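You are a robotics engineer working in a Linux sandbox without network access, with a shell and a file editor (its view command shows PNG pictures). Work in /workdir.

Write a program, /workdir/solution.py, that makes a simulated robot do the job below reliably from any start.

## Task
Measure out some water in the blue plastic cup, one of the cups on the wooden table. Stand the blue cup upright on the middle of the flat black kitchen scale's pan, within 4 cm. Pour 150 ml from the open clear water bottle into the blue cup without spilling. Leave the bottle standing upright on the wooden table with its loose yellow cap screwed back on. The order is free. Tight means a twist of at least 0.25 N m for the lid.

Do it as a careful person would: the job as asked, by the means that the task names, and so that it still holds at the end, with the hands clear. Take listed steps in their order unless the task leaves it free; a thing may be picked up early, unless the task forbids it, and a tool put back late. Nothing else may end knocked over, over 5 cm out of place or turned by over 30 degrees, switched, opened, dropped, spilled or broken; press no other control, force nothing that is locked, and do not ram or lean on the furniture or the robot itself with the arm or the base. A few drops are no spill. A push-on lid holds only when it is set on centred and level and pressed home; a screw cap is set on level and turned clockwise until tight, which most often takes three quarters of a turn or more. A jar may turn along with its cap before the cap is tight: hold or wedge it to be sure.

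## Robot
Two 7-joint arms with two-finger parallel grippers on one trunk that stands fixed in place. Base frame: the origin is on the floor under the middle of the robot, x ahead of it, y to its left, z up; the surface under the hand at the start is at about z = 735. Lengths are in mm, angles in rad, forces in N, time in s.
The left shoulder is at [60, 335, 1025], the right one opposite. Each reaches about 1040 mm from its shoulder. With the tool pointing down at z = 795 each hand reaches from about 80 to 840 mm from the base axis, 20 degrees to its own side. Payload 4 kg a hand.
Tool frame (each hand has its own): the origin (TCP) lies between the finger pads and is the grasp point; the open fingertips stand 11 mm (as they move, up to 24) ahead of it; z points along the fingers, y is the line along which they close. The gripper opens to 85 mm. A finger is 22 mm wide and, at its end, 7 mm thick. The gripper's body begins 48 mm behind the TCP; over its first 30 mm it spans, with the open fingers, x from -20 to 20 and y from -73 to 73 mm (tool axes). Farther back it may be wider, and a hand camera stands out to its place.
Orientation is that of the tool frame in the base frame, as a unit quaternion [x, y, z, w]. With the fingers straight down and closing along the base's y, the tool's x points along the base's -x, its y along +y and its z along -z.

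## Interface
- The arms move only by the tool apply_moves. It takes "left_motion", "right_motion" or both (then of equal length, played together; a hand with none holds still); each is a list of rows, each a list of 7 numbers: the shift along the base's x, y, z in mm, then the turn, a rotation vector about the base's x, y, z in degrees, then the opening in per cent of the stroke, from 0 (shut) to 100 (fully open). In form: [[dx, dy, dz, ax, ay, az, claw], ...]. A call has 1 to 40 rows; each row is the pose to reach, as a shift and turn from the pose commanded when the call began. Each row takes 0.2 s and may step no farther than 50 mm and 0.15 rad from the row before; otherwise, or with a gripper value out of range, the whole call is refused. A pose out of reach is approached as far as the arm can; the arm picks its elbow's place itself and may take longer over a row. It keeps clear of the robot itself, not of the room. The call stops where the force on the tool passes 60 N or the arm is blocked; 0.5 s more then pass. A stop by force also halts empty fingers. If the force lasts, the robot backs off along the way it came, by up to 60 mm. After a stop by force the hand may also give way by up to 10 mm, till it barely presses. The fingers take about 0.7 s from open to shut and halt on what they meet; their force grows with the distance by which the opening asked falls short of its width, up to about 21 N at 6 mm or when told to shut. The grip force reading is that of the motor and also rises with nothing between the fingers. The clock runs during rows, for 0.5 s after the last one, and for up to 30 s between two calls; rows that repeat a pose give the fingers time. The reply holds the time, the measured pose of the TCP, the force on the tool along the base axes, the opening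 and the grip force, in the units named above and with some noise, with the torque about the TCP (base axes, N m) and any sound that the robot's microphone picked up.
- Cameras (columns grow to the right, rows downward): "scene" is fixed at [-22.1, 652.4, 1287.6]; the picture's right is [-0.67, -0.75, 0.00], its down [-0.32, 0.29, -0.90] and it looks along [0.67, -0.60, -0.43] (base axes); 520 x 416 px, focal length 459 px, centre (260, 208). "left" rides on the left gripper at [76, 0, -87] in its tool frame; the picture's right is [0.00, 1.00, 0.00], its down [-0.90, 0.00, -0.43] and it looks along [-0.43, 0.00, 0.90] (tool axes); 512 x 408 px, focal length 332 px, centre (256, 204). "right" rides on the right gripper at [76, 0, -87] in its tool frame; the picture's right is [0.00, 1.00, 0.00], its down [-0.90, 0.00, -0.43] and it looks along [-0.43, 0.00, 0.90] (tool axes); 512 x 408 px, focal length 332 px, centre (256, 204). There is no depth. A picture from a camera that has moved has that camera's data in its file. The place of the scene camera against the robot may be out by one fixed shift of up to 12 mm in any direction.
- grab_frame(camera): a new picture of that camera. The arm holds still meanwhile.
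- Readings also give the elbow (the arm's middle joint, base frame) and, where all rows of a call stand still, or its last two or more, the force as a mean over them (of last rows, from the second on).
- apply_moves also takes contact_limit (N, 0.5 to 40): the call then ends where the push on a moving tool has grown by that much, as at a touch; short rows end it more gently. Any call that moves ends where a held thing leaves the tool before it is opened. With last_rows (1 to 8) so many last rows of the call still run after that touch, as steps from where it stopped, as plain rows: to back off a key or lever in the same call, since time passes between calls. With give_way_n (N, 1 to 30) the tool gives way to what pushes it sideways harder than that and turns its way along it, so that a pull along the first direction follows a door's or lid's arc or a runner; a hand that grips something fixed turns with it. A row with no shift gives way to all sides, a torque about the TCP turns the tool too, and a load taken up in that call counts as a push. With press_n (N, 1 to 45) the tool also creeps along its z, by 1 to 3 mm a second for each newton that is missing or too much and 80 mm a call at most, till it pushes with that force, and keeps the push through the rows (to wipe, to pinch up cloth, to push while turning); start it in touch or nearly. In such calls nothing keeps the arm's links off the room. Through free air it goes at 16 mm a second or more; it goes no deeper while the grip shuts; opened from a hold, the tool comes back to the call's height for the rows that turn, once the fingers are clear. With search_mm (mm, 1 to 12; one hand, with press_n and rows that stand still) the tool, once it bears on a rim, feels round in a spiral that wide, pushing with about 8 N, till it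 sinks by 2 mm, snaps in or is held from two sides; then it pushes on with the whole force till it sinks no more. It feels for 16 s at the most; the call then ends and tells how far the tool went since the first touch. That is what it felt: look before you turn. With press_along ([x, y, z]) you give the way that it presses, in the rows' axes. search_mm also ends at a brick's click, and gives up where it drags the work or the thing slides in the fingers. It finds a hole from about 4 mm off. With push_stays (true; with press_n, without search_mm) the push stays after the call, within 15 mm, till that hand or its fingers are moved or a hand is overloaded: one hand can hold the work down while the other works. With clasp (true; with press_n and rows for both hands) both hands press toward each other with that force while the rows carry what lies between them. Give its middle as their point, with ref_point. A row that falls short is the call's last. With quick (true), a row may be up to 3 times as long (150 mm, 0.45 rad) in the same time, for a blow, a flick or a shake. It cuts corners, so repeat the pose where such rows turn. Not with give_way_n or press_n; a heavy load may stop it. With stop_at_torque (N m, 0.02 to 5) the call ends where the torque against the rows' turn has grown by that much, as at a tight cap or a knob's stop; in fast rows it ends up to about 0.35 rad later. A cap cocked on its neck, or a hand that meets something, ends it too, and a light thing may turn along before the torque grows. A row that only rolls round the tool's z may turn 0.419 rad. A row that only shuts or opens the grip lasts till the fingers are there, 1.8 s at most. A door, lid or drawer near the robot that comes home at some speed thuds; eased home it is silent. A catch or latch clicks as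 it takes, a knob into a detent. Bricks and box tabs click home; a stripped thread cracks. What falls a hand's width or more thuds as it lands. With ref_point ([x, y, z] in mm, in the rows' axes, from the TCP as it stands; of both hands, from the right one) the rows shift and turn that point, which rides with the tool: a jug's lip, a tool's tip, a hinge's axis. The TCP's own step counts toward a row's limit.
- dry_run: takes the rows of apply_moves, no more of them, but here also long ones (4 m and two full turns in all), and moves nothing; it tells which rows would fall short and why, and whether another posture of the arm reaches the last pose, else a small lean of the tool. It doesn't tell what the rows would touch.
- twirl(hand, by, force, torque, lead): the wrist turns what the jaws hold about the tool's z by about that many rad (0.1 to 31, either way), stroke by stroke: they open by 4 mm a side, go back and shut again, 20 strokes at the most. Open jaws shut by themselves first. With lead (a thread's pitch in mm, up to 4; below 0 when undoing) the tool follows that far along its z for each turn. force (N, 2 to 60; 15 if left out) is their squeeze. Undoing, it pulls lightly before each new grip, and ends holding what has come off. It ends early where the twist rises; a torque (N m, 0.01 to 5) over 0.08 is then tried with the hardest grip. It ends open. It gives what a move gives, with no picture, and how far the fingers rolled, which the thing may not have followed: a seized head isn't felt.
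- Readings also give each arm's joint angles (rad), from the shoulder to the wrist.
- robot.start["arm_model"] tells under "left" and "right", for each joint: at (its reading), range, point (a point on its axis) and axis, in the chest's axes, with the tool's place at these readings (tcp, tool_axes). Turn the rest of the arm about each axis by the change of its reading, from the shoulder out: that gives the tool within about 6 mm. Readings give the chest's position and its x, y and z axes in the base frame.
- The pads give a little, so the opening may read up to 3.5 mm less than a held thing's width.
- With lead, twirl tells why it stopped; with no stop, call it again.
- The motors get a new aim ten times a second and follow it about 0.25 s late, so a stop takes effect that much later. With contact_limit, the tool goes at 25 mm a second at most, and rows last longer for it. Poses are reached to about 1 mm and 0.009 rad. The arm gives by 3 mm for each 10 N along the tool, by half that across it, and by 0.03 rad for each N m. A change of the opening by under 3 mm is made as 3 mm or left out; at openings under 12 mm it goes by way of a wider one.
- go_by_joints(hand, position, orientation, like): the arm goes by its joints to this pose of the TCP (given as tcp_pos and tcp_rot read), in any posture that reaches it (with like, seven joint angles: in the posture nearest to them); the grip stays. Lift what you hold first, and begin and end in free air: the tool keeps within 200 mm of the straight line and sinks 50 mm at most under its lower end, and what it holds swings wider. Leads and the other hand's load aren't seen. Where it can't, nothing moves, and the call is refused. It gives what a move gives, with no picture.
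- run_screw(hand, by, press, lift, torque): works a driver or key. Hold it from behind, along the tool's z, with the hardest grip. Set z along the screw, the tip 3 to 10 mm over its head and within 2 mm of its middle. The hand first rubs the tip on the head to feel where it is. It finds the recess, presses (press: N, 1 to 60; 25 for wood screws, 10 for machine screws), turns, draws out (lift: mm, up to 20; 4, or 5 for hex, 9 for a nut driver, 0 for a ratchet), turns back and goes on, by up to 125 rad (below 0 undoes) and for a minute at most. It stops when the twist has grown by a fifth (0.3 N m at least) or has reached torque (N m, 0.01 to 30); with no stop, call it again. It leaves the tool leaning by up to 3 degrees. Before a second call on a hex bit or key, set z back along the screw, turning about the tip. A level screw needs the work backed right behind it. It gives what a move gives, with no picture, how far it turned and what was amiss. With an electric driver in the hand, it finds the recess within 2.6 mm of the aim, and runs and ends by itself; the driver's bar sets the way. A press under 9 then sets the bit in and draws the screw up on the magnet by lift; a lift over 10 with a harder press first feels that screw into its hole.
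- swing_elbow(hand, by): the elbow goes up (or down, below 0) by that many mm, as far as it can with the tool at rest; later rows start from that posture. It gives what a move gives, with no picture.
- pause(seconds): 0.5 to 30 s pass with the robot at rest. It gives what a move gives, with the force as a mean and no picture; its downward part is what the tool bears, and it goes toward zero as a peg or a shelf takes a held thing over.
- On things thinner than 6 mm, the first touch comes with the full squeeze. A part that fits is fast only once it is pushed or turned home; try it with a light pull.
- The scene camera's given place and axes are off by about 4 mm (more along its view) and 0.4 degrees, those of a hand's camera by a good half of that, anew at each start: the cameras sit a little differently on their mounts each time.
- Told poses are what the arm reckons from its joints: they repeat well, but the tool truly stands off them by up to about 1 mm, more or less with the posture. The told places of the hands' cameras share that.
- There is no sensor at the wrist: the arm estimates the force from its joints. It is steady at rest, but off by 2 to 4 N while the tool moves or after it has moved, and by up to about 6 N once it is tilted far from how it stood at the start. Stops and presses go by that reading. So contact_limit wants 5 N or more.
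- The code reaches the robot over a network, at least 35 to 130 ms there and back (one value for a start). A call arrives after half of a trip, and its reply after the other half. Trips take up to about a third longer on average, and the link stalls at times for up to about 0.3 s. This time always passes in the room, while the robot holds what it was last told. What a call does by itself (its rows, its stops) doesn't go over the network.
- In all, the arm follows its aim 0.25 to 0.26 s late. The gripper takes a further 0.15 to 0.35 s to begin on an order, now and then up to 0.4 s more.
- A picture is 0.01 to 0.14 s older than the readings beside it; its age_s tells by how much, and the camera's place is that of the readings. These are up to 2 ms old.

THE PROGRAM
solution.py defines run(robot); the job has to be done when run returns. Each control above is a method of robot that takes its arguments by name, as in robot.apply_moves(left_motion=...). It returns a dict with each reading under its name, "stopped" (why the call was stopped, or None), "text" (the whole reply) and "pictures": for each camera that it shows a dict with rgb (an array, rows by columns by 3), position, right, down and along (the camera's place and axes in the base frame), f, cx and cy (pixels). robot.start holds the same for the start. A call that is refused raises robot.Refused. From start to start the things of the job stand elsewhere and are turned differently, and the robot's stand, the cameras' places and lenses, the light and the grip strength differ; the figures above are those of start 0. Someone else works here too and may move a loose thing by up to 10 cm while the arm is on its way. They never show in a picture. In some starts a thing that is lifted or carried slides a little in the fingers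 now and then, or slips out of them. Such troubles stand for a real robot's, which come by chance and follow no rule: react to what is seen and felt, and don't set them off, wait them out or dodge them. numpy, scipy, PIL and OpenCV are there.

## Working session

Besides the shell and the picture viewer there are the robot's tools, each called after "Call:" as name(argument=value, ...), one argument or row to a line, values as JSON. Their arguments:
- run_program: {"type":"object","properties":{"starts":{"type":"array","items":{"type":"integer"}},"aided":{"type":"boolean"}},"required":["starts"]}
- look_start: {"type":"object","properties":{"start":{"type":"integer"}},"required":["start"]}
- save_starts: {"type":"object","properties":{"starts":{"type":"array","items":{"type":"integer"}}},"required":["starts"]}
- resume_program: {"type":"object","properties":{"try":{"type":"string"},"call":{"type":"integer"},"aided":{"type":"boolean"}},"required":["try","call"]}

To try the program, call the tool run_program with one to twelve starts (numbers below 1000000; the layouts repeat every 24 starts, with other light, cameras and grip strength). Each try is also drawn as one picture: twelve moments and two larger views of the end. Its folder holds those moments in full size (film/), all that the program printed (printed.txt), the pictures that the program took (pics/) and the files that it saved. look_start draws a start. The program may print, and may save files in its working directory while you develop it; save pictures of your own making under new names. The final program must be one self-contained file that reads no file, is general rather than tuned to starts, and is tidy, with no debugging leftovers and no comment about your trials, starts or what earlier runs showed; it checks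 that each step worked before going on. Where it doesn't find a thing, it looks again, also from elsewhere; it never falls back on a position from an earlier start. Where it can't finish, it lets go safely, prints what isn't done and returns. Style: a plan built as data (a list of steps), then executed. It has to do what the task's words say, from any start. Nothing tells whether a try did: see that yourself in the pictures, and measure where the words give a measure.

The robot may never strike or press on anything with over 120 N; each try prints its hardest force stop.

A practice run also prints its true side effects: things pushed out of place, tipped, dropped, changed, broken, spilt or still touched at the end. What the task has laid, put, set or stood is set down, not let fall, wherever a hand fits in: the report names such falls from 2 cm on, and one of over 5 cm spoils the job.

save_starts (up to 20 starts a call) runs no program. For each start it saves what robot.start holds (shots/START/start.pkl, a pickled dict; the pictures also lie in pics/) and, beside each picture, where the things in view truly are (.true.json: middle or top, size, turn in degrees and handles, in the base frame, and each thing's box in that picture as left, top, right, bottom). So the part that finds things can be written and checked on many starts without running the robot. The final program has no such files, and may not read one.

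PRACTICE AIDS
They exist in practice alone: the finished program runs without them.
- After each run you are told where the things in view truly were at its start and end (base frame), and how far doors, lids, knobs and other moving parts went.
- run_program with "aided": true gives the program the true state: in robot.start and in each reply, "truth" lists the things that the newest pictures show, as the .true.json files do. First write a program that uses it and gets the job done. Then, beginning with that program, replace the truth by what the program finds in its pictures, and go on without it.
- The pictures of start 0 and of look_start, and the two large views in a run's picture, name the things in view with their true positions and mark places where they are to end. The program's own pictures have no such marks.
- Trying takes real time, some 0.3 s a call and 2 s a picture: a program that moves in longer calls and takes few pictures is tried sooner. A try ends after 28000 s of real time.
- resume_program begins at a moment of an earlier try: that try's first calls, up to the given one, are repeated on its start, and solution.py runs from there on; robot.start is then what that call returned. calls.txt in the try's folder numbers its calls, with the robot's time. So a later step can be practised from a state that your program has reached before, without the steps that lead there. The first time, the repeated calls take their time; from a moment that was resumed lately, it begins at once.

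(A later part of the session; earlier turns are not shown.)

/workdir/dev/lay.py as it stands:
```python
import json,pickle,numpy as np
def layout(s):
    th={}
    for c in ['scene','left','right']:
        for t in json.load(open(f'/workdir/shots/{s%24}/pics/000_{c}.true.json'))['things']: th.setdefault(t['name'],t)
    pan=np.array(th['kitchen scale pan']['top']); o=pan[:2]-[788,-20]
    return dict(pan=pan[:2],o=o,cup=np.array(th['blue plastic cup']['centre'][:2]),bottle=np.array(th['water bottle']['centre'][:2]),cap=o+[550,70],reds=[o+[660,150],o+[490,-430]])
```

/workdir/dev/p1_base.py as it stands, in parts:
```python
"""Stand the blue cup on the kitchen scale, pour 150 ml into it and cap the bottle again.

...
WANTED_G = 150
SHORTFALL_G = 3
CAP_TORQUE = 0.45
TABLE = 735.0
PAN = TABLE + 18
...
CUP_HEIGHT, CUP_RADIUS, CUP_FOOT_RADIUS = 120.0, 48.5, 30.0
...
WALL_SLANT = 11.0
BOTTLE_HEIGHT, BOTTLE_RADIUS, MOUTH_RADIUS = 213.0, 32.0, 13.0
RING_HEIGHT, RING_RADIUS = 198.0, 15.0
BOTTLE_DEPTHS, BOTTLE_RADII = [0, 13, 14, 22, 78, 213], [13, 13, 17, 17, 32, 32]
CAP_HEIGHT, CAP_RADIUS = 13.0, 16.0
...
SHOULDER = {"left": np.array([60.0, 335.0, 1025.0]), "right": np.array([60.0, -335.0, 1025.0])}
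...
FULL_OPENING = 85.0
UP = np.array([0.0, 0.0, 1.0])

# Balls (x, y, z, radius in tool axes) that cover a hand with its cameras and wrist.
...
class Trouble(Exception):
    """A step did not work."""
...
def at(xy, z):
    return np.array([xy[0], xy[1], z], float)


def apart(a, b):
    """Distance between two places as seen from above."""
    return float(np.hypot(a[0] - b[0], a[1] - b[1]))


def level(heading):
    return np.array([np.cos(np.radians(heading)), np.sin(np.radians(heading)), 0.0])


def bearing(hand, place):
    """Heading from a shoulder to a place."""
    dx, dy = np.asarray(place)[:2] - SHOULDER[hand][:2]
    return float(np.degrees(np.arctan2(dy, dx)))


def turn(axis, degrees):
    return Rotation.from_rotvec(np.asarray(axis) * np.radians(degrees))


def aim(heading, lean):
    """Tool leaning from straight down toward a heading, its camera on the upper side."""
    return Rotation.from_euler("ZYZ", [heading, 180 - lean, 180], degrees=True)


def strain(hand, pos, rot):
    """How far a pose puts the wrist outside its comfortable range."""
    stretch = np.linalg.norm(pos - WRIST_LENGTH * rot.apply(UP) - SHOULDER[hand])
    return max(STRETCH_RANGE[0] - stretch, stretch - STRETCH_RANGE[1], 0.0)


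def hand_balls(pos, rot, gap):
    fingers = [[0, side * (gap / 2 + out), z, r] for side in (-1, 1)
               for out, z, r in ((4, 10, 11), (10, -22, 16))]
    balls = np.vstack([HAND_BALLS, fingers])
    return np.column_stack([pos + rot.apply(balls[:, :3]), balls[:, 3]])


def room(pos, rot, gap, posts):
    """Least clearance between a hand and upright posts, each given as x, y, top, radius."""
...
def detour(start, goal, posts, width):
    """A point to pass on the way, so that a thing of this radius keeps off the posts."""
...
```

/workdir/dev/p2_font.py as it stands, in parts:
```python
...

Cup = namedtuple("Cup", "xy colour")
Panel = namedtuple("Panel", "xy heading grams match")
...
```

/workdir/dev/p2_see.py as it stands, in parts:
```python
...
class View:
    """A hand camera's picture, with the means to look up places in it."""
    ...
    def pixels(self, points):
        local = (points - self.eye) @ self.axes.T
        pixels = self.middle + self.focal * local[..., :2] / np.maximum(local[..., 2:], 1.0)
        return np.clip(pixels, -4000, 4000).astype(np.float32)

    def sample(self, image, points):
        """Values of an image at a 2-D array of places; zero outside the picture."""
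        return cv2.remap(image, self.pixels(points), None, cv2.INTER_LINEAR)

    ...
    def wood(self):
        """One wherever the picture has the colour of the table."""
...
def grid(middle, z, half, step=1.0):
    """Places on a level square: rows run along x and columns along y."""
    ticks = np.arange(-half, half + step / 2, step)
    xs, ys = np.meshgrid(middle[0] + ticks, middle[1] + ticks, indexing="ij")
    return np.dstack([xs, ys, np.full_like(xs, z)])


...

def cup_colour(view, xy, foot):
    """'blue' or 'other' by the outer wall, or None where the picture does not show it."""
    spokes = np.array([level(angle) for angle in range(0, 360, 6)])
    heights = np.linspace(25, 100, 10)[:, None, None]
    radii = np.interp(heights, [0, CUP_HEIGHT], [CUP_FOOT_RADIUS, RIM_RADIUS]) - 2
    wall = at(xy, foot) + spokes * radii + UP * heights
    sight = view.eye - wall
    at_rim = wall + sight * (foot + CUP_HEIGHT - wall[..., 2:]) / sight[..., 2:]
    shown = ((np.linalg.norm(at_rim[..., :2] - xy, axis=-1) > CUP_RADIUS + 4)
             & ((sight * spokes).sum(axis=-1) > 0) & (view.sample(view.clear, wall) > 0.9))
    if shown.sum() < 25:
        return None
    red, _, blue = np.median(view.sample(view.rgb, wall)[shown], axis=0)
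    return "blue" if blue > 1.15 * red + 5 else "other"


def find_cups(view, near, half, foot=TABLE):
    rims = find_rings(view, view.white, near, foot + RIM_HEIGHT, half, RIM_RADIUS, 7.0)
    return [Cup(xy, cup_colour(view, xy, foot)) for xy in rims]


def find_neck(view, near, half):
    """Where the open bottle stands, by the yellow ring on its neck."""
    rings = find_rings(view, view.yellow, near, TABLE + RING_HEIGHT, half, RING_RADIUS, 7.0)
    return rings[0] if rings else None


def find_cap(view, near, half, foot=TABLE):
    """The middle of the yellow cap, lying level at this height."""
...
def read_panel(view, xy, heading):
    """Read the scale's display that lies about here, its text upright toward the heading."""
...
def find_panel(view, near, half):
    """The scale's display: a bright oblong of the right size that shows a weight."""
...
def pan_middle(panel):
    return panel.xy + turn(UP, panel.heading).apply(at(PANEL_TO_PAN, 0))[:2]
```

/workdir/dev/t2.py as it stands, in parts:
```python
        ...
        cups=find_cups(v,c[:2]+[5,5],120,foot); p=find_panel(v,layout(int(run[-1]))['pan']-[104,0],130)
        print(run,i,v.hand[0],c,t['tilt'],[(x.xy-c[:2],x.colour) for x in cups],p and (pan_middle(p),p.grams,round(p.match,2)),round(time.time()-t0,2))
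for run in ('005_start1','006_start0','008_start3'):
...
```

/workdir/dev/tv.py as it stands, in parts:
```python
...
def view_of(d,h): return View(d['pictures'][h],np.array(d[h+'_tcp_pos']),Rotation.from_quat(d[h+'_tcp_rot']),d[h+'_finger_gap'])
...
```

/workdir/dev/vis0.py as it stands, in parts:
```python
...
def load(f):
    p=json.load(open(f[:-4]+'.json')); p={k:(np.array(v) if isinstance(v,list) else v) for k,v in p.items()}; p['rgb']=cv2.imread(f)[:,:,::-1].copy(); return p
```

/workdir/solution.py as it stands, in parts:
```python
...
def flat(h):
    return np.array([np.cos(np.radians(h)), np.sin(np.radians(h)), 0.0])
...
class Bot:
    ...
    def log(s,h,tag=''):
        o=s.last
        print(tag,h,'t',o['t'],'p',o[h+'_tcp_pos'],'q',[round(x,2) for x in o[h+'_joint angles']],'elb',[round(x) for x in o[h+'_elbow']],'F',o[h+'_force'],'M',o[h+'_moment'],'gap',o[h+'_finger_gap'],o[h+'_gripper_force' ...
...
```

```bash
cd /workdir/dev; cat > p3_hand.py <<'EOF'


# ---------------------------------------------------------------- moving

def glide(start, goal, step=40.0, swing=7.0):
    """Poses of a straight move that starts and ends gently, at most so many mm and degrees apart."""
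    shift, twist = goal[0] - start[0], (goal[1] * start[1].inv()).as_rotvec()
    rows = 1.5 * max(np.linalg.norm(shift) / step, np.degrees(np.linalg.norm(twist)) / swing)
    share = np.linspace(0, 1, max(int(np.ceil(rows)), 1) + 1)[1:]
    return [(start[0] + part * shift, Rotation.from_rotvec(part * twist) * start[1])
            for part in share ** 2 * (3 - 2 * share)]


def route(poses, step=40.0, swing=7.0):
    return [pose for start, goal in zip(poses, poses[1:]) for pose in glide(start, goal, step, swing)]


class Link:
    """The robot with its newest readings."""

    def __init__(self, robot):
        self.robot, self.readings = robot, robot.start

    def call(self, control, **arguments):
        try:
            reply = getattr(self.robot, control)(**arguments)
        except self.robot.Refused as refusal:
            raise Trouble(f"{control} was refused: {refusal}") from refusal
        if "left_tcp_pos" in reply:
            self.readings = reply
        return reply


class Hand:
    """One arm with its gripper and its camera."""

    def __init__(self, link, name):
        self.link, self.name = link, name
        self.opening = FULL_OPENING
        self.rest = None  # the pose in which what it holds would stand on something

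    @property
    def pos(self):
        return np.array(self.link.readings[f"{self.name}_tcp_pos"], float)

    @property
    def rot(self):
        return Rotation.from_quat(self.link.readings[f"{self.name}_tcp_rot"])

    @property
    def pose(self):
        return self.pos, self.rot

    @property
    def gap(self):
        return self.link.readings[f"{self.name}_finger_gap"]

    def holds(self, widths):
        return self.opening == 0 and widths[0] < self.gap < widths[1]

    def posts(self):
        return [(x, y, z + radius, radius) for x, y, z, radius in hand_balls(*self.pose, self.gap)]

    def look(self):
        picture = self.link.call("grab_frame", camera=self.name)["pictures"][self.name]
        return View(picture, *self.pose, self.gap)

    def play(self, poses, **options):
        """Run through poses, one to a row. Tells why the robot stopped, if it did."""
        claw = 100 * self.opening / FULL_OPENING
        for first in range(0, len(poses), 40):
            here, undo = self.pos, self.rot.inv()
            rows = [[*(pos - here), *(rot * undo).as_rotvec(degrees=True), claw]
                    for pos, rot in poses[first:first + 40]]
            options[f"{self.name}_motion"] = np.array(rows).tolist()
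            stopped = self.link.call("apply_moves", **options)["stopped"]
            if stopped:
                return stopped
        return None

    def follow(self, poses, slack=8.0):
        stopped = self.play(poses)
        if stopped:
            raise Trouble(stopped)
        if np.linalg.norm(self.pos - poses[-1][0]) > slack:
            raise Trouble(f"the {self.name} hand fell short of its aim")

    def move(self, pos, rot=None, step=40.0, slack=8.0):
        self.follow(glide(self.pose, (pos, self.rot if rot is None else rot), step), slack)

    def travel(self, pos, rot, posts, slack=8.0):
        """Move to a pose by the lowest way that keeps the hand off the posts."""
        def least_room(poses):
            return min(room(*pose, self.opening, posts) for pose in poses)

        wanted = min(30.0, least_room([self.pose, (pos, rot)]) - 2)
        ways = [[self.pose, (pos, rot)]]
        for z in (max(self.pos[2], pos[2]), TABLE + 290, TABLE + 350):
            ways.append([self.pose, (at(self.pos, max(z, self.pos[2])), self.rot),
                         (at(pos, max(z, pos[2])), rot), (pos, rot)])
        routes = [route(way) for way in ways]
        self.follow(max(routes, key=lambda poses: min(least_room(poses), wanted)), slack)

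    def grip(self, opening):
        self.opening = opening
        self.play([self.pose] * 2)

    def lower(self, z):
        """Go down slowly to a height, or until something bears. Tells whether it did."""
        start = self.pos
        rows = int(np.ceil(max(start[2] - z, 1) / 4))
        poses = [(at(start, height), self.rot) for height in np.linspace(start[2], z, rows + 1)[1:]]
        return self.play(poses, contact_limit=6) is not None

    def take_posture(self, pos, rot, joints):
        self.link.call("go_by_joints", hand=self.name, position=list(pos),
                       orientation=rot.as_quat().tolist(), like=joints)
        if np.linalg.norm(self.pos - pos) > 20:
            raise Trouble(f"the {self.name} arm did not reach its working posture")
EOF
cat > p4_job.py <<'EOF'


# ---------------------------------------------------------------- what is known of the scene

LOOKOUT_Z = TABLE + 390
SIDE_STEP = np.array([330.0, 230.0, 1170.0])
POSTURES = {
    "right": ((500.0, -220.0, 1080.0), aim(50, 55), [-1.39, 0.68, -1.69, 2.09, 0.08, 0.37, 0.77]),
    "left": ((500.0, 120.0, 1130.0), aim(-20, 30), [0.45, 0.2, 0.0, 1.6, 0.0, 0.8, 0.0]),
}
RIGHT_PARK = np.array([520.0, -320.0, LOOKOUT_Z]), aim(45, 30)
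# Hand, x, y, heading and lean. Those after the first few serve only while something is missing.
LOOKOUTS = [
    ("left", 500, 120, -20, 30), ("right", 520, -320, 45, 30), ("left", 620, 130, -5, 45),
    ("left", 560, -30, -30, 35), ("left", 720, 60, 0, 50), ("left", 700, 230, -40, 45),
    ("left", 560, 250, 5, 40), ("left", 420, 40, -35, 25), ("right", 480, -240, 60, 50),
    ("right", 560, -320, 20, 45)]
USUAL_LOOKOUTS = 4
TABLE_MAP = grid((650, -100), TABLE, 400, 5.0)


class Job:
    """The two hands and what they have found out."""

    def __init__(self, robot):
        self.link = Link(robot)
        self.left, self.right = Hand(self.link, "left"), Hand(self.link, "right")
        self.cup = self.bottle = self.cap = self.panel = None
        self.other_cups = []
        self.bare = np.zeros(TABLE_MAP.shape[:2], bool)
        self.watch_pose = None
        self.empty_grams = None
        self.poured = 0
        self.tilt = None

    @property
    def pan(self):
        return pan_middle(self.panel)

    def ground(self, xy):
        return PAN if apart(xy, self.pan) < 85 else TABLE

    def posts(self, cup=True, bottle=True):
        """The tall things on the table, each as x, y, top, radius."""
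        posts = [(*xy, TABLE + CUP_HEIGHT, CUP_RADIUS) for xy in self.other_cups]
        if cup and self.cup is not None:
            posts.append((*self.cup, PAN + CUP_HEIGHT, CUP_RADIUS))
        if bottle and self.bottle is not None:
            posts += [(*self.bottle, TABLE + 165, BOTTLE_RADIUS), (*self.bottle, TABLE + BOTTLE_HEIGHT + 4, 18)]
        return posts

    def spot_cup(self, view, near, half=150):
        for foot in sorted((TABLE, PAN), key=lambda z: z != self.ground(near)):
            found = [cup.xy for cup in find_cups(view, near, half, foot) if self.ground(cup.xy) == foot
                     and all(apart(cup.xy, other) > 45 for other in self.other_cups)]
            if found:
                return min(found, key=lambda xy: apart(xy, near))
        return None


def hardship(hand, poses, gap, posts):
    """How badly poses suit an arm: by its reach and by the room that is left round the hand."""
    return (max(strain(hand, *pose) for pose in poses)
            + 2 * max(25 - min(room(*pose, gap, posts) for pose in poses), 0))


def overlook(place, swing=0.0):
    """A high pose from which the left camera has a place in the middle of its picture."""
    heading = bearing("left", place) + swing
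    poses = []
    for lean in (40, 35, 45, 30, 50, 55, 60, 65):
        rot = aim(heading, lean)
        eye, sight = rot.apply(CAMERA_PLACE), rot.apply(CAMERA_SIGHT)
        poses.append((place + sight * (LOOKOUT_Z + eye[2] - place[2]) / sight[2] - eye, rot))
    return min(poses, key=lambda pose: strain("left", *pose))


def seek(job, what, find, near, z):
    """Look for a thing with the left camera: about its last place, and then all over the table."""
    job.left.opening = FULL_OPENING
    poses = [overlook(at(near, z), swing) for swing in (0, 40, -40)]
    poses += [(at((x, y), LOOKOUT_Z), aim(heading, lean)) for name, x, y, heading, lean in LOOKOUTS if name == "left"]
    for tries, pose in enumerate(poses):
        job.left.travel(*pose, job.posts(), slack=60)
        found = find(job.left.look(), near, 150 if tries < 3 else 400)
        if found is not None:
            return found
    raise Trouble(f"the {what} is nowhere to be seen")


def close_in(hand, stages, place, locate):
    """Approach a thing stage by stage, each given as an offset from its place and a turn.

    Gives the place last seen and whether the hand has arrived. It backs off if the thing has moved.
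    """
    for index, (offset, rot) in enumerate(stages):
        hand.move(at(place, 0) + offset, rot, step=25)
        seen = locate(place)
        if seen is None or apart(seen, place) > 12:
            back = [(at(place, 0) + offset, rot) for offset, rot in stages[:index][::-1]]
            if back:
                hand.follow(route([hand.pose] + back, step=25))
            if seen is None:
                raise Trouble("the thing was lost from sight on the way in")
            return seen, False
        place = seen
    return place, True


# ---------------------------------------------------------------- getting ready

def raise_hands(job):
    if job.left.pos[1] > SIDE_STEP[1] + 60 or job.left.pos[0] > SIDE_STEP[0]:
        job.left.move(SIDE_STEP)
    for hand in (job.right, job.left):
        hand.take_posture(*POSTURES[hand.name])


def survey(job):
    """Find the cups, the bottle, the cap and the scale, and map the bare wood."""
    cups, best = [], {}

    def keep(name, value, flaw):
        if value is not None and (name not in best or flaw(value) < best[name][0]):
            best[name] = flaw(value), value

    for count, (name, x, y, heading, lean) in enumerate(LOOKOUTS, 1):
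        hand = getattr(job, name)
        hand.move(at((x, y), LOOKOUT_Z), aim(heading, lean), slack=60)
        view = hand.look()
        middle = view.eye[:2] + 0.5 * view.axes[2, :2] * (view.eye[2] - TABLE) / -view.axes[2, 2]
        job.bare |= view.sample(view.wood, TABLE_MAP) > 0.5
        keep("bottle", find_neck(view, middle, 400), lambda xy: apart(xy, view.eye))
        keep("cap", find_cap(view, middle, 400), lambda xy: apart(xy, view.eye))
        keep("panel", find_panel(view, middle, 400), lambda panel: -panel.match)
        for cup in find_cups(view, middle, 480):
            same = [old for old in cups if apart(old.xy, cup.xy) < 45]
            cups = [old for old in cups if apart(old.xy, cup.xy) >= 45]
            cups.append(Cup(cup.xy, max(each.blueness for each in same + [cup])))
        cups.sort(key=lambda cup: -cup.blueness)
        if count >= USUAL_LOOKOUTS and len(best) == 3 and cups and cups[0].blueness > 0.5:
            job.cup, job.other_cups = cups[0].xy, [cup.xy for cup in cups[1:]]
            job.bottle, job.cap, job.panel = (best[name][1] for name in ("bottle", "cap", "panel"))
            job.right.move(*RIGHT_PARK)
            return
    raise Trouble("not all the things of the job are to be seen")


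# ---------------------------------------------------------------- the cup

CUP_GAPS = (3.0, 16.0)
CUP_OPENING = 38.0
CUP_LIFT = 35.0
# Poses for reading the scale: TCP from the pan's middle, heading and lean.
WATCH_POSES = [((-165, 75, 207), -30, 65), ((-120, 125, 215), -55, 65), ((-190, 55, 270), -15, 60),
               ((-135, 70, 275), -35, 55), ((-200, 130, 220), -35, 75)]


def cup_stages(heading, lean, foot):
    """The way in to a pinch of the rim's right side: one finger inside the cup and one outside."""
    rot = turn(level(heading), WALL_SLANT) * aim(heading, lean)
    depth = np.interp(lean, [20, 45, 70], [8, 4, -6])
    pinch = 46.5 * level(heading - 90) + (foot + CUP_HEIGHT - depth) * UP
    return [(pinch - back * rot.apply(UP) + up * UP, rot) for back, up in ((50, 70), (15, 32), (0, 0))]


def plan_cup(job):
    """The lean of the hand and its headings at the cup and at the pan."""
    posts = job.posts(cup=False)

    def best_heading(xy, lean, liked, swings):
        options = []
        for swing in swings:
            heading = bearing("left", xy) + liked + swing
            poses = [(at(xy, 0) + offset, rot) for offset, rot in cup_stages(heading, lean, job.ground(xy))[1:]]
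            options.append((hardship("left", poses, CUP_OPENING, posts) + 0.1 * abs(swing), heading))
        return min(options)

    plans = []
    for lean in range(20, 71, 5):
        taking = best_heading(job.cup, lean, 10, (-10, 0, 10, 20))
        standing = best_heading(job.pan, lean, 0, (-20, -10, 0, 10, 20, 30))
        plans.append((taking[0] + standing[0] + 0.1 * lean, lean, taking[1], standing[1]))
    return min(plans)[1:]


def take_cup(job):
    left = job.left
    if job.cup_lost:
        let_go_left(job)
        job.cup = seek(job, "blue cup", job.spot_cup, job.cup, TABLE + CUP_HEIGHT)
    job.cup_lost = True
    for _ in range(4):
        lean, heading, pan_heading = plan_cup(job)
        stages = cup_stages(heading, lean, job.ground(job.cup))
        left.opening = CUP_OPENING
        left.travel(at(job.cup, 0) + stages[0][0], stages[0][1], job.posts(), slack=40)
        job.cup, arrived = close_in(left, stages, job.cup, lambda near: job.spot_cup(left.look(), near))
        if arrived:
            break
    else:
        raise Trouble("the blue cup does not stay in one place")
    left.grip(0)
    left.rest = left.pose
    job.cup_stages = cup_stages(pan_heading, lean, PAN)
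    if left.holds(CUP_GAPS):
        left.move(at(left.pos, job.cup_stages[-1][0][2] + CUP_LIFT - (PAN - TABLE)), step=15)
    if not left.holds(CUP_GAPS):
        raise Trouble("the fingers do not hold the cup")


def stand_cup(job):
    left = job.left
    (far, rot), (near, _), (down, _) = job.cup_stages
    height = left.pos[2]
    via = detour(job.cup, job.pan, job.posts(cup=False), CUP_RADIUS + 20)
    halfway = glide(left.pose, (at(job.pan + down[:2], height), rot), 1e6, 1e6)
    midrot = Rotation.from_rotvec((rot * left.rot.inv()).as_rotvec() / 2) * left.rot
    grip = (left.pos[:2] - job.cup + down[:2]) / 2
    left.follow(route([left.pose, (at(via + grip, height), midrot), (at(job.pan + down[:2], height), rot)], step=25))
    job.cup = job.pan
    if not left.holds(CUP_GAPS):
        raise Trouble("the cup has left the fingers")
    left.lower(down[2] - 0.5)
    left.grip(CUP_OPENING)
    left.rest = None
    left.follow(route([left.pose] + [(at(job.pan, 0) + offset, rot) for offset in (near, far)], step=25))


def find_watch_pose(job):
    """Put the left camera where it reads the display well and sees the cup."""
    job.left.opening = FULL_OPENING
    readings = []
    for offset, heading, lean in WATCH_POSES:
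        pose = at(job.pan, PAN) + offset, aim(heading, lean)
        job.left.travel(*pose, job.posts(), slack=20)
        panel = find_panel(job.left.look(), job.panel.xy, 130)
        if panel is not None:
            readings.append((panel.match, pose, panel))
            if panel.match > GOOD_MATCH:
                break
    if not readings:
        raise Trouble("the scale's display cannot be read")
    _, job.watch_pose, job.panel = max(readings, key=lambda reading: reading[0])
    job.left.travel(*job.watch_pose, job.posts(), slack=20)


def check_cup(job):
    cup = job.spot_cup(job.left.look(), job.pan)
    if cup is None:
        raise Trouble("the blue cup is not seen on the scale")
    job.cup = cup
    if apart(cup, job.pan) > 22:
        raise Trouble("the blue cup stands too far from the middle of the pan")


def weigh(job):
    """The weight on the display as seen from the watch pose, or None."""
    view = job.left.look()
    panel = read_panel(view, job.panel.xy, job.panel.heading)
    if panel.match < job.panel.match - 0.04:
        panel = find_panel(view, job.panel.xy, 40) or panel
    return panel.grams if panel.match > job.panel.match - 0.08 else None


def settled_weight(job):
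    """Weigh until the display stands still."""
    last = None
    for tries in range(8):
        grams = weigh(job)
        if grams is not None and last is not None and abs(grams - last) <= 1:
            return grams
        last = grams
        if grams is None and tries % 2:
            find_watch_pose(job)
        job.link.call("pause", seconds=0.5)
    raise Trouble("the scale shows no steady weight")


def weigh_empty_cup(job):
    find_watch_pose(job)
    check_cup(job)
    job.empty_grams = settled_weight(job) - job.poured


# ---------------------------------------------------------------- the bottle

GOOD_MATCH = 0.94
BOTTLE_GAPS = (50.0, 70.0)
GRIP_HEIGHT = 80.0
BOTTLE_LEAN = 70.0
BOTTLE_LIFT = 60.0
POUR_HEADING = 5.0
DRY_TILT, MOST_TILT = 45.0, 112.0


def bottle_stages(heading):
    """The way in to a grip round the bottle's body."""
    return [((TABLE + GRIP_HEIGHT + up) * UP - back * level(heading), aim(heading, BOTTLE_LEAN))
            for back, up in ((120, 170), (120, 90), (110, 25), (60, 10), (2, 0))]


def bottle_heading(job, xy):
    """The right hand's heading for a bottle that stands here, and how badly it suits."""
    options = []
    for heading in range(-20, 106, 5):
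        poses = [(at(xy, 0) + offset, rot) for offset, rot in bottle_stages(heading)[2:]]
        swing = heading - bearing("right", xy)
        options.append((hardship("right", poses, FULL_OPENING, job.posts(bottle=False))
                        + 0.1 * abs(swing) + max(-10 - swing, 0), heading))
    return min(options)[::-1]


def take_bottle(job):
    left, right = job.left, job.right
    let_go_right(job)
    job.bottle = seek(job, "bottle", find_neck, job.bottle, TABLE + RING_HEIGHT)
    for _ in range(4):
        stages = bottle_stages(bottle_heading(job, job.bottle)[0])
        right.travel(at(job.bottle, 0) + stages[0][0], stages[0][1], job.posts(), slack=40)
        job.bottle, arrived = close_in(right, stages, job.bottle, lambda near: find_neck(left.look(), near, 150))
        if arrived:
            break
    else:
        raise Trouble("the bottle does not stay in one place")
    right.grip(0)
    right.rest = right.pose
    job.bare |= np.linalg.norm(TABLE_MAP[..., :2] - job.bottle, axis=-1) < BOTTLE_RADIUS + 8
    if right.holds(BOTTLE_GAPS):
        right.move(right.pos + BOTTLE_LIFT * UP, step=15)
    if not right.holds(BOTTLE_GAPS):
        raise Trouble("the fingers do not hold the bottle")


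def carry_bottle(job, pos, rot):
    right = job.right
    via = detour(right.pos, pos, job.posts(bottle=False), BOTTLE_RADIUS + 25)
    midrot = Rotation.from_rotvec((rot * right.rot.inv()).as_rotvec() / 2) * right.rot
    try:
        right.follow(route([right.pose, (at(via, (right.pos[2] + pos[2]) / 2), midrot), (pos, rot)], step=25, swing=5))
    finally:
        job.bottle = right.pos[:2]


def pour_pose(cup, tilt):
    """The right hand's pose at a tilt: the lip low over the cup, the bottle clear of its rim."""
    ahead, across = level(POUR_HEADING), level(POUR_HEADING + 90)
    sine, cosine = np.sin(np.radians(tilt)), np.cos(np.radians(tilt))
    lip = np.interp(tilt, [0, DRY_TILT, 90], [-115, -24, -20])
    depths = np.linspace(0, BOTTLE_HEIGHT, 72)
    bulges = np.interp(depths, BOTTLE_DEPTHS, BOTTLE_RADII) - MOUTH_RADIUS
    floors = np.where(lip - depths * sine + bulges * cosine > -62, PAN + CUP_HEIGHT + 16, TABLE + BOTTLE_LIFT)
    lip_z = max((floors + depths * cosine + bulges * sine).max(), PAN + CUP_HEIGHT + 32)
    axis, side = sine * across + cosine * UP, cosine * across - sine * UP
    pos = (at(cup, lip_z) + lip * across - 7 * ahead
           - MOUTH_RADIUS * side - (BOTTLE_HEIGHT - GRIP_HEIGHT) * axis)
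    return pos, turn(ahead, -tilt) * aim(POUR_HEADING, BOTTLE_LEAN)


def tilt_to(job, tilt, step=3.0):
    rows = max(int(np.ceil(abs(tilt - job.tilt) / step)), 1)
    tilts = np.linspace(job.tilt, tilt, rows + 1)[1:]
    job.tilt = tilt
    job.right.follow([pour_pose(job.cup, each) for each in tilts])


def trickle(job, first_step):
    """Tilt the bottle by the display until the water on its way will make up the weight."""
    grams, flow, clock = job.empty_grams + job.poured, 0.0, job.link.readings["t"]
    period, running = 1.0, False
    while True:
        missing = job.empty_grams + WANTED_G - grams
        if missing <= flow * (period / 2 + 0.6):
            return
        running |= flow > 1.5
        wanted = np.clip(missing / 3, 3, 14)
        step = np.clip(0.12 * (wanted - flow) + flow * period / 22, -1.5, 1.5) if running else first_step
        if job.tilt + step > MOST_TILT:
            raise Trouble("the bottle has run dry")
        tilt_to(job, job.tilt + step)
        reading, now = weigh(job), job.link.readings["t"]
        print(f"      tilt {job.tilt:.1f} g {reading} flow {flow:.1f}")
        if reading is None or not grams - 6 < reading < grams + 50:
            return
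        period = now - clock
        flow = max(reading - grams, 0) / period
        grams, clock = reading, now


def pour(job):
    if job.poured >= WANTED_G - SHORTFALL_G:
        return
    carry_bottle(job, *pour_pose(job.cup, 0))
    job.tilt = 0.0
    job.left.travel(*job.watch_pose, job.posts(bottle=False), slack=20)
    job.poured = settled_weight(job) - job.empty_grams
    check_cup(job)
    tilt, first_step = DRY_TILT, 2.5
    for _ in range(8):
        tilt_to(job, tilt)
        try:
            trickle(job, first_step)
        finally:
            tilt, first_step = job.tilt - 2.5, 0.7
            tilt_to(job, job.tilt - 12, step=6)
        job.poured = settled_weight(job) - job.empty_grams
        print(f"{job.poured} g of water are in the cup")
        if job.poured >= WANTED_G - SHORTFALL_G:
            tilt_to(job, 0.0)
            job.tilt = None
            return
    raise Trouble("the cup is still short of water")


def capping_place(job):
    """Bare wood on which both hands have room to work on the bottle."""
    bare = cv2.morphologyEx(job.bare.astype(np.uint8), cv2.MORPH_CLOSE, np.ones((2, 2)))
    clearance = 5.0 * cv2.distanceTransform(np.pad(bare, 1), cv2.DIST_L2, 5)[1:-1, 1:-1]

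    def distance(xy):
        return np.linalg.norm(TABLE_MAP[..., :2] - np.asarray(xy)[:2], axis=-1)

    cost = (0.1 * distance(job.pan) + 10 * np.maximum(50 - clearance, 0)
            + 3 * np.maximum(distance(SHOULDER["left"]) - 625, 0) + np.maximum(150 - distance(job.cap), 0))
    for cup in job.other_cups + [job.cup]:
        cost += 2 * np.maximum(150 - distance(cup), 0)
    places = TABLE_MAP[..., :2].reshape(-1, 2)
    options = [(cost.flat[index] + bottle_heading(job, places[index])[1], index)
               for index in np.argsort(cost, axis=None)[:200:20]]
    return places[min(options)[1]]


def stand_bottle(job):
    left, right = job.left, job.right
    place = capping_place(job)
    left.travel(*overlook(at(place, TABLE + RING_HEIGHT)), job.posts(), slack=60)
    offset, rot = bottle_stages(bottle_heading(job, place)[0])[-1]
    carry_bottle(job, at(place, BOTTLE_LIFT) + offset, rot)
    right.rest = at(place, 0) + offset, rot
    if not (right.lower(offset[2] - 12) and right.holds(BOTTLE_GAPS)):
        raise Trouble("the bottle did not come to stand on the table")
    right.grip(BOTTLE_GAPS[1] + 4)
    right.grip(0)
    right.rest = right.pose
    neck = find_neck(left.look(), place, 30)
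    if neck is not None:
        job.bottle = neck
    if not right.holds(BOTTLE_GAPS):
        raise Trouble("the fingers do not hold the bottle")


# ---------------------------------------------------------------- the cap

CAP_GAPS = (26.0, 37.0)
CAP_OPENING = 60.0
CAP_GRIP = 25.0
CAP_SIGHT = 87.0
SEATED_Z = TABLE + BOTTLE_HEIGHT + 19


def cap_stages(heading):
    return [(z * UP, aim(heading, 0)) for z in
            (TABLE + 160, TABLE + CAP_HEIGHT / 2 + CAP_SIGHT, TABLE + 55, TABLE + CAP_GRIP)]


def take_cap(job):
    left = job.left
    let_go_left(job)
    job.cap = seek(job, "cap", find_cap, job.cap, TABLE)
    posts = job.posts() + job.right.posts()
    for _ in range(4):
        def cost(swing):
            poses = [(at(job.cap, 0) + offset, rot) for offset, rot in cap_stages(bearing("left", job.cap) + swing)]
            return hardship("left", poses, CAP_OPENING, posts) + 0.02 * abs(swing)

        stages = cap_stages(bearing("left", job.cap) + min(range(-135, 136, 15), key=cost))
        left.opening = CAP_OPENING
        left.travel(at(job.cap, 0) + stages[0][0], stages[0][1], posts)
        job.cap, arrived = close_in(left, stages, job.cap, lambda near: find_cap(left.look(), near, 140))
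        if arrived:
            break
    else:
        raise Trouble("the cap does not stay in one place")
    job.cap_in_hand = left.rot.inv().apply(at(job.cap - left.pos[:2], 0))
    left.grip(0)
    left.rest = left.pose
    if left.holds(CAP_GAPS):
        left.move(at(left.pos, TABLE + RING_HEIGHT + CAP_SIGHT), step=25)
    if not left.holds(CAP_GAPS):
        raise Trouble("the fingers do not hold the cap")


def seat_cap(job):
    """Sight the neck from opposite sides, which cancels the camera's own error, and set the cap on."""
    left = job.left
    ahead = bearing("left", job.bottle)
    above = at(job.bottle, TABLE + RING_HEIGHT + CAP_SIGHT)
    sightings = []
    for swing in (0, -90, 0, 90):
        left.move(above, aim(ahead + swing, 0))
        if swing:
            sightings.append(find_neck(left.look(), job.bottle, 30))
    if any(sighting is None for sighting in sightings):
        raise Trouble("the bottle's neck is not seen from above")
    job.bottle = np.mean(sightings, axis=0)
    camera_error = left.rot.inv().apply(at(sightings[1] - job.bottle, 0))
    rot = aim(ahead + 45, 0)
    print("      neck", job.bottle, "camera", camera_error, "in hand", job.cap_in_hand)
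    cap_offset = rot.apply([job.cap_in_hand[0] - camera_error[0], 0, 0])
    left.move(at(job.bottle, SEATED_Z + 18) - cap_offset, rot)
    left.move(at(job.bottle, SEATED_Z + 14) - cap_offset, rot)
    if not (left.lower(SEATED_Z - 10) and left.holds(CAP_GAPS)):
        raise Trouble("the cap did not meet the neck")
    if left.pos[2] > SEATED_Z + 3:
        left.play([left.pose] * 3, press_n=8, search_mm=5)


def tighten_cap(job):
    left = job.left
    reply = job.link.call("twirl", hand="left", by=12, force=15, torque=CAP_TORQUE, lead=3.0)
    left.opening, left.rest = CAP_OPENING, None
    if "torque" not in (reply["stopped"] or ""):
        raise Trouble("the cap did not come tight")


# ---------------------------------------------------------------- letting go

def put_back(hand):
    """Set what a hand holds down at its resting pose."""
    pos, rot = hand.rest
    if apart(hand.pos, pos) > 5:
        hand.move(at(pos, hand.pos[2]), rot, step=20)
    if hand.pos[2] > pos[2] + 3:
        hand.lower(pos[2] - 1)


def let_go_left(job):
    left = job.left
    if left.rest is not None and left.holds((CUP_GAPS[0], CAP_GAPS[1])):
        put_back(left)
    left.rest = None
    if left.opening < CUP_OPENING:
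        left.grip(min(left.gap + 30, FULL_OPENING))
    if left.pos[2] < SEATED_Z + 50:
        left.move(at(left.pos - 40 * left.rot.apply(UP), SEATED_Z + 60), step=25, slack=80)


def let_go_right(job):
    right = job.right
    if right.rest is None:
        return
    if right.holds(BOTTLE_GAPS):
        if job.tilt is not None:
            tilt_to(job, 0.0)
        if apart(right.pos, right.rest[0]) > 5:
            carry_bottle(job, right.rest[0] + BOTTLE_LIFT * UP, right.rest[1])
        put_back(right)
    job.tilt = right.rest = None
    right.grip(FULL_OPENING)
    back = -at(right.rot.apply(UP), 0)
    right.follow(route([right.pose] + [(right.pos + away * back + up * UP, right.rot)
                                       for away, up in ((70, 12), (115, 60), (125, 190))], step=25), slack=60)


def clear_hands(job):
    let_go_left(job)
    let_go_right(job)
    job.right.travel(*RIGHT_PARK, job.posts(), slack=60)


def check_result(job):
    top = TABLE + BOTTLE_HEIGHT + 3.5 - CAP_HEIGHT
    cap = seek(job, "cap", lambda view, near, half: find_cap(view, near, 25, top), job.bottle, top)
    find_watch_pose(job)
    check_cup(job)
    job.poured = settled_weight(job) - job.empty_grams
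    print(f"The cap is on the bottle and the cup holds {job.poured} g of water.")
    job.left.travel(*overlook(at(job.pan, PAN)), job.posts(), slack=60)


# ---------------------------------------------------------------- the plan

Step = namedtuple("Step", "name action fallback")

PLAN = [
    Step("raise the hands", raise_hands, raise_hands),
    Step("find the things", survey, survey),
    Step("pick up the blue cup", take_cup, take_cup),
    Step("stand the cup on the scale", stand_cup, take_cup),
    Step("weigh the empty cup", weigh_empty_cup, take_cup),
    Step("pick up the bottle", take_bottle, take_bottle),
    Step("pour the water", pour, take_bottle),
    Step("stand the bottle on the table", stand_bottle, take_bottle),
    Step("pick up the cap", take_cap, take_cap),
    Step("set the cap on the bottle", seat_cap, take_cap),
    Step("screw the cap tight", tighten_cap, take_cap),
    Step("take the hands away", clear_hands, clear_hands),
    Step("check the result", check_result, check_result),
]
MOST_SETBACKS = 3


def run(robot):
    job = Job(robot)
    job.cup_lost = False
    actions = [step.action for step in PLAN]
    setbacks = [0] * len(PLAN)
    index = 0
    while index < len(PLAN):
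        step = PLAN[index]
        try:
            print("==", step.name)
            step.action(job)
            index += 1
        except Trouble as trouble:
            print(f"Could not {step.name}: {trouble}")
            setbacks[index] += 1
            if setbacks[index] > MOST_SETBACKS:
                break
            index = actions.index(step.fallback)
    if index < len(PLAN):
        for let_go in (let_go_left, let_go_right):
            try:
                let_go(job)
            except Trouble as trouble:
                print(f"Could not let go: {trouble}")
        print("Not done: " + "; ".join(step.name for step in PLAN[index:]))
EOF
python3 - <<'EOF'
import re
s=open('p1_base.py').read()
s=s.replace('UP = np.array([0.0, 0.0, 1.0])\n','CAMERA_PLACE, CAMERA_SIGHT = np.array([76.0, 0.0, -87.0]), np.array([-0.43, 0.0, 0.90])\nUP = np.array([0.0, 0.0, 1.0])\n')
open('p1_base.py','w').write(s)
s=open('p2_font.py').read().replace('"xy colour"','"xy blueness"'); open('p2_font.py','w').write(s)
s=open('p2_see.py').read()
s=s.replace('''def cup_colour(view, xy, foot):
    """'blue' or 'other' by the outer wall, or None where the picture does not show it."""''','''def blueness(view, xy, foot):
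    """The share of a cup's outer wall that looks blue; zero where the picture does not show it."""''')
s=s.replace('''        return None
    red, _, blue = np.median(view.sample(view.rgb, wall)[shown], axis=0)
    return "blue" if blue > 1.15 * red + 5 else "other"''','''        return 0.0
    red, _, blue = view.sample(view.rgb, wall)[shown].T
    return float(np.mean(blue > 1.4 * red + 8))''')
s=s.replace('cup_colour(view, xy, foot))','blueness(view, xy, foot))')
open('p2_see.py','w').write(s)
EOF
cat > log.py <<'EOF'


# ---------------- development logging
import pickle as _pickle, time as _time
_run = run
np.set_printoptions(precision=1, suppress=True, linewidth=200)
class _Proxy:
    NAMES = ('blue plastic cup', 'water bottle', 'lid', 'kitchen scale pan')
    def __init__(s, robot):
        s.r = robot; s.start = robot.start; s.Refused = robot.Refused; s.n = 0; s.last = robot.start; s.seen = {}
    def __getattr__(s, name):
        def f(**k):
            s.n += 1
            try: o = getattr(s.r, name)(**k)
            except s.r.Refused as e:
                print(s.n, name, 'REFUSED', e); raise
            if name == 'grab_frame':
                p = o['pictures'][k['camera']]
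                _pickle.dump(dict(p, truth=o.get('truth'), last={a: b for a, b in s.last.items() if a not in ('pictures', 'truth', 'arm_model')}), open(f'v{s.n:03d}.pkl', 'wb'))
                msg = ''
                for t in o.get('truth') or []:
                    if t['name'] in s.NAMES:
                        v = (t.get('centre', t.get('top')), t.get('tilt'))
                        if s.seen.get(t['name']) != v: s.seen[t['name']] = v; msg += f" [{t['name'][:5]} {v[0]} {v[1]}]"
                print(s.n, 'look', k['camera'], msg)
                return {a: b for a, b in o.items() if a != 'truth'}
            s.last = o
            h = k.get('hand') or ('left' if 'left_motion' in k else 'right' if 'right_motion' in k else None)
            extra = {a: b for a, b in k.items() if a not in ('left_motion', 'right_motion', 'hand', 'like', 'position', 'orientation')}
            more = {a: b for a, b in o.items() if not a.startswith(('left_', 'right_', 'chest')) and a not in ('t', 'text', 'stopped', 'pictures', 'truth')}
            if h:
                print(s.n, name[:5], h[0].upper(), len(k.get(h + '_motion', [])), extra or '', 't', o['t'], o[h + '_tcp_pos'], 'gap', o[h + '_finger_gap'], 'F', o[h + '_force'], 'q', np.round(o[h + '_joint angles'], 1), 'e', np.round(o[h + '_elbow']).astype(int), o['stopped'] or '', more or '')
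            return {a: b for a, b in o.items() if a != 'truth'}
        return f
def run(robot):
    t = _time.process_time()
    _run(_Proxy(robot))
    print('cpu', round(_time.process_time() - t, 1))
EOF
cat > build.sh <<'EOF'
#!/bin/bash
cd /workdir/dev
cat p1_base.py p2_font.py p2_see.py p3_hand.py p4_job.py > ../solution.py
[ "$1" = dev ] && cat log.py >> ../solution.py
python3 -m py_compile ../solution.py && wc -l ../solution.py
rm -rf ../__pycache__
EOF
chmod +x build.sh; ./build.sh dev; sed -i 's/x\.colour/round(x.blueness,2)/' tv.py t2.py; python3 tv.py | cut -c1-200
```

```text
1188 ../solution.py
0 r cups [(4, 0.0, '')] neck [2.4 4.1] cap - pan ('[3.5 2.9]', 0, 0, 0.96) 2.7
0 l cups [(6, 0.0, ''), (7, 0.44, 'B')] neck [-4.7  5. ] cap [-4.4  3.6] pan None 1.3
1 r cups [] neck [1.8 5.3] cap [1.8 3.2] pan ('[2.  3.1]', 0, 0, 0.96) 1.3
1 l cups [(4, 0.0, ''), (5, 0.44, 'B')] neck [-2.4  1.6] cap [-3.2  1.8] pan None 1.2
2 r cups [(6, 0.0, '')] neck - cap [-5.1 -1.2] pan ('[-7.  -1.5]', 0, 0, 0.97) 1.3
2 l cups [(4, 0.38, 'B'), (2, 0.0, '')] neck [-0.7  0.5] cap [-2.5  0.1] pan None 1.3
3 r cups [(5, 0.0, '')] neck [-0.3  1.3] cap - pan ('[-3.   1.9]', 0, 0, 0.97) 1.3
3 l cups [(1, 0.0, ''), (1, 0.47, 'B')] neck - cap [ 0.4 -0.9] pan ('[ 0.2 -0.6]', 0, 0, 0.95) 1.3
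4 r cups [] neck [2.6 2.9] cap [2.5 4.6] pan ('[1.5 3.5]', 0, 0, 0.96) 1.4
5 r cups [(2, 0.0, '')] neck [-1.3  1.3] cap - pan ('[-2.2 -0.1]', 0, 0, 0.97) 1.5
6 r cups [(3, 0.0, '')] neck [2.7 1.1] cap [3.5 1.1] pan ('[2.5 0.4]', 0, 0, 0.96) 1.3
7 r cups [(2, 0.0, '')] neck [ 2.2 -1.2] cap - pan ('[-0.4 -1.5]', 0, 0, 0.96) 1.6
7 l cups [(2, 0.0, '')] neck - cap [-2.5 -2.5] pan None 1.3
8 r cups [(2, 0.0, '')] neck [0.6 1.8] cap [1.8 1.3] pan ('[-0.5 -0.4]', 0, 0, 0.97) 1.3
9 r cups [(8, 0.0, '')] neck [-4.2 -3.6] cap [-5.  -4.1] pan ('[-6. -4.]', 0, 0, 0.96) 1.5
9 l cups [(2, 0.0, ''), (2, 0.36, 'B')] neck [ 1.4 -2.2] cap [ 1.  -0.7] pan None 1.4
10 r cups [(7, 0.0, '')] neck [-1.1  3.5] cap [-1.2  4.4] pan None 1.3
10 l cups [(5, 0.0, '')] neck - cap [ 3.3 -0.3] pan None 1.2
11 r cups [(4, 0.0, '')] neck [5.6 2.1] cap [3.9 1.9] pan None 1.4
12 r cups [(7, 0.0, '')] neck [9.  2.9] cap [6.2 5. ] pan None 1.3
12 l cups [(2, 0.0, '')] neck - cap [-1.1  0.3] pan None 1.3
13 r cups [(1, 0.0, '')] neck [0.4 1.3] cap [0.4 0.9] pan None 1.4
14 r cups [(4, 0.0, '')] neck [0.5 3. ] cap [1.  1.7] pan ('[1. 1.]', 0, 0, 0.95) 1.4
14 l cups [(6, 0.0, '')] neck [-2.8  2.3] cap [-4.2  0.7] pan None 1.4
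15 r cups [(4, 0.0, '')] neck [1.7 2. ] cap [1.6 1.6] pan None 1.2
16 r cups [] neck [ 2.8 -3. ] cap [ 2.3 -4.2] pan ('[ 0.6 -6.7]', -1, 0, 0.88) 1.4
16 l cups [(5, 0.0, ''), (7, 0.36, 'B')] neck [-3.4 -0.8] cap [-5.1 -0.2] pan ('[-6.   1.4]', 0, 0, 0.97) 1.6
17 r cups [(3, 0.0, ''), (2, 0.0, '')] neck [-2.3 -1. ] cap [-2.1 -0.3] pan ('[-3.5 -1.3]', 0, 0, 0.95) 1.6
17 l cups [(2, 0.0, '')] neck - cap [-1.7 -1.5] pan ('[-3.  -1.1]', 0, 0, 0.95) 1.4
18 r cups [] neck [0. 1.] cap [-0.5  1.1] pan ('[-2.5 -0.4]', 0, 0, 0.97) 1.3
18 l cups [(3, 0.0, '')] neck - cap [ 2.4 -0.1] pan None 1.2
19 r cups [] neck [-0.1 -2.5] cap [-0.7 -4. ] pan ('[-2.  -4.6]', 0, 0, 0.97) 1.6
19 l cups [(6, 0.0, ''), (4, 0.4, 'B')] neck - cap - pan None 1.6
20 r cups [(3, 0.0, ''), (8, 0.0, '')] neck [ 1.5 -3.5] cap [ 3.4 -4.7] pan None 1.4
20 l cups [(2, 0.0, ''), (3, 0.3, 'B')] neck - cap [0.9 1.5] pan ('[-1.   3.5]', 0, 0, 0.98) 1.3
21 r cups [(1, 0.0, '')] neck - cap [-1.5  0.3] pan None 1.4
21 l cups [(2, 0.0, ''), (2, 0.34, 'B')] neck - cap [-1.4  0. ] pan ('[-2.3  4.1]', 2, 0, 0.91) 1.5
22 r cups [(5, 0.0, ''), (2, 0.0, '')] neck [ 0.9 -0.1] cap [2.  1.1] pan ('[-1.  -2.4]', -1, 0, 0.94) 1.6
22 l cups [(4, 0.0, ''), (6, 0.46, 'B')] neck - cap [-3.7 -1.2] pan None 1.4
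23 r cups [] neck [ 3.4 -3.5] cap [2.1 0. ] pan ('[ 0.9 -3.4]', -1, 0, 0.94) 1.6
```

```bash
cd /workdir/dev; cat > t3.py <<'EOF'
from tv import *
ims=[]
for s in (0,9,20,22):
    L=layout(s); d=pickle.load(open(f'/workdir/shots/{s}/start.pkl','rb')); view=view_of(d,'left')
    xy=min(find_cups(view,L['cup'],60),key=lambda c:apart(c.xy,L['cup'])).xy; foot=TABLE
    spokes = np.array([level(angle) for angle in range(0, 360, 6)])
    heights = np.linspace(25, 100, 10)[:, None, None]
    radii = np.interp(heights, [0, CUP_HEIGHT], [CUP_FOOT_RADIUS, RIM_RADIUS]) - 2
    wall = at(xy, foot) + spokes * radii + UP * heights
    sight = view.eye - wall
    at_rim = wall + sight * (foot + CUP_HEIGHT - wall[..., 2:]) / sight[..., 2:]
    shown = ((np.linalg.norm(at_rim[..., :2] - xy, axis=-1) > CUP_RADIUS + 4)
             & ((sight * spokes).sum(axis=-1) > 0) & (view.sample(view.clear, wall) > 0.9))
    px=view.pixels(wall)[shown]; c=px.mean(0).astype(int)
    im=cv2.resize(view.rgb.astype(np.uint8)[:,:,::-1],None,fx=4,fy=4)
    for p in px: cv2.circle(im,tuple(((p+.5)*4).astype(int)),1,(0,255,0),-1)
    im=np.pad(im,((200,200),(200,200),(0,0))); ims.append(im[c[1]*4+40:c[1]*4+360,c[0]*4+40:c[0]*4+360])
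    print(np.percentile(view.sample(view.rgb,wall)[shown],[10,50,90],axis=0))
cv2.imwrite('g.png',np.hstack(ims))
EOF
python3 t3.py
```

```text
[[ 24.2  30.2  52.5]
 [ 42.7  38.   64. ]
 [121.1  89.3  73. ]]
[[ 35.3  41.9  70.2]
 [ 70.6  59.8  86.1]
 [139.4 108.4 104.1]]
[[31.5 42.8 60.6]
 [55.5 50.9 71.3]
 [98.4 83.5 83.3]]
[[ 31.6  39.   58.1]
 [ 45.9  46.8  76. ]
 [125.5  96.6  87.7]]
```

View /workdir/dev/g.png

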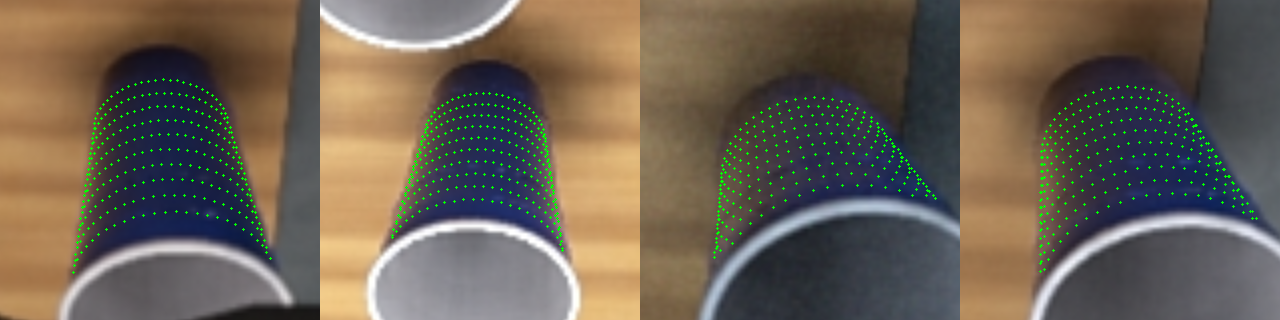

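```bash
cd /workdir/dev; python3 - <<'EOF'
s=open('p2_see.py').read()
s=s.replace('''             & ((sight * spokes).sum(axis=-1) > 0) & (view.sample(view.clear, wall) > 0.9))''','''             & ((sight * spokes).sum(axis=-1) > 0.6 * np.linalg.norm(sight[..., :2], axis=-1))
             & (view.sample(view.clear, wall) > 0.9))''')
s=s.replace("blue > 1.4 * red + 8","blue > 1.2 * red + 5")
open('p2_see.py','w').write(s)
EOF
python3 tv.py | grep "'B'" | cut -c1-60; ./build.sh dev
```

```text
0 l cups [(6, 0.0, ''), (7, 0.79, 'B')] neck [-4.7  5. ] cap
1 l cups [(4, 0.0, ''), (5, 0.88, 'B')] neck [-2.4  1.6] cap
2 l cups [(4, 0.72, 'B'), (2, 0.0, '')] neck [-0.7  0.5] cap
3 l cups [(1, 0.0, ''), (1, 0.91, 'B')] neck - cap [ 0.4 -0.
9 l cups [(2, 0.0, ''), (2, 0.77, 'B')] neck [ 1.4 -2.2] cap
16 l cups [(5, 0.0, ''), (7, 0.72, 'B')] neck [-3.4 -0.8] ca
19 l cups [(6, 0.0, ''), (4, 0.43, 'B')] neck - cap - pan No
20 l cups [(2, 0.0, ''), (3, 0.42, 'B')] neck - cap [0.9 1.5
21 l cups [(2, 0.0, ''), (2, 0.52, 'B')] neck - cap [-1.4  0
22 l cups [(4, 0.0, ''), (6, 0.6, 'B')] neck - cap [-3.7 -1.
1189 ../solution.py
```

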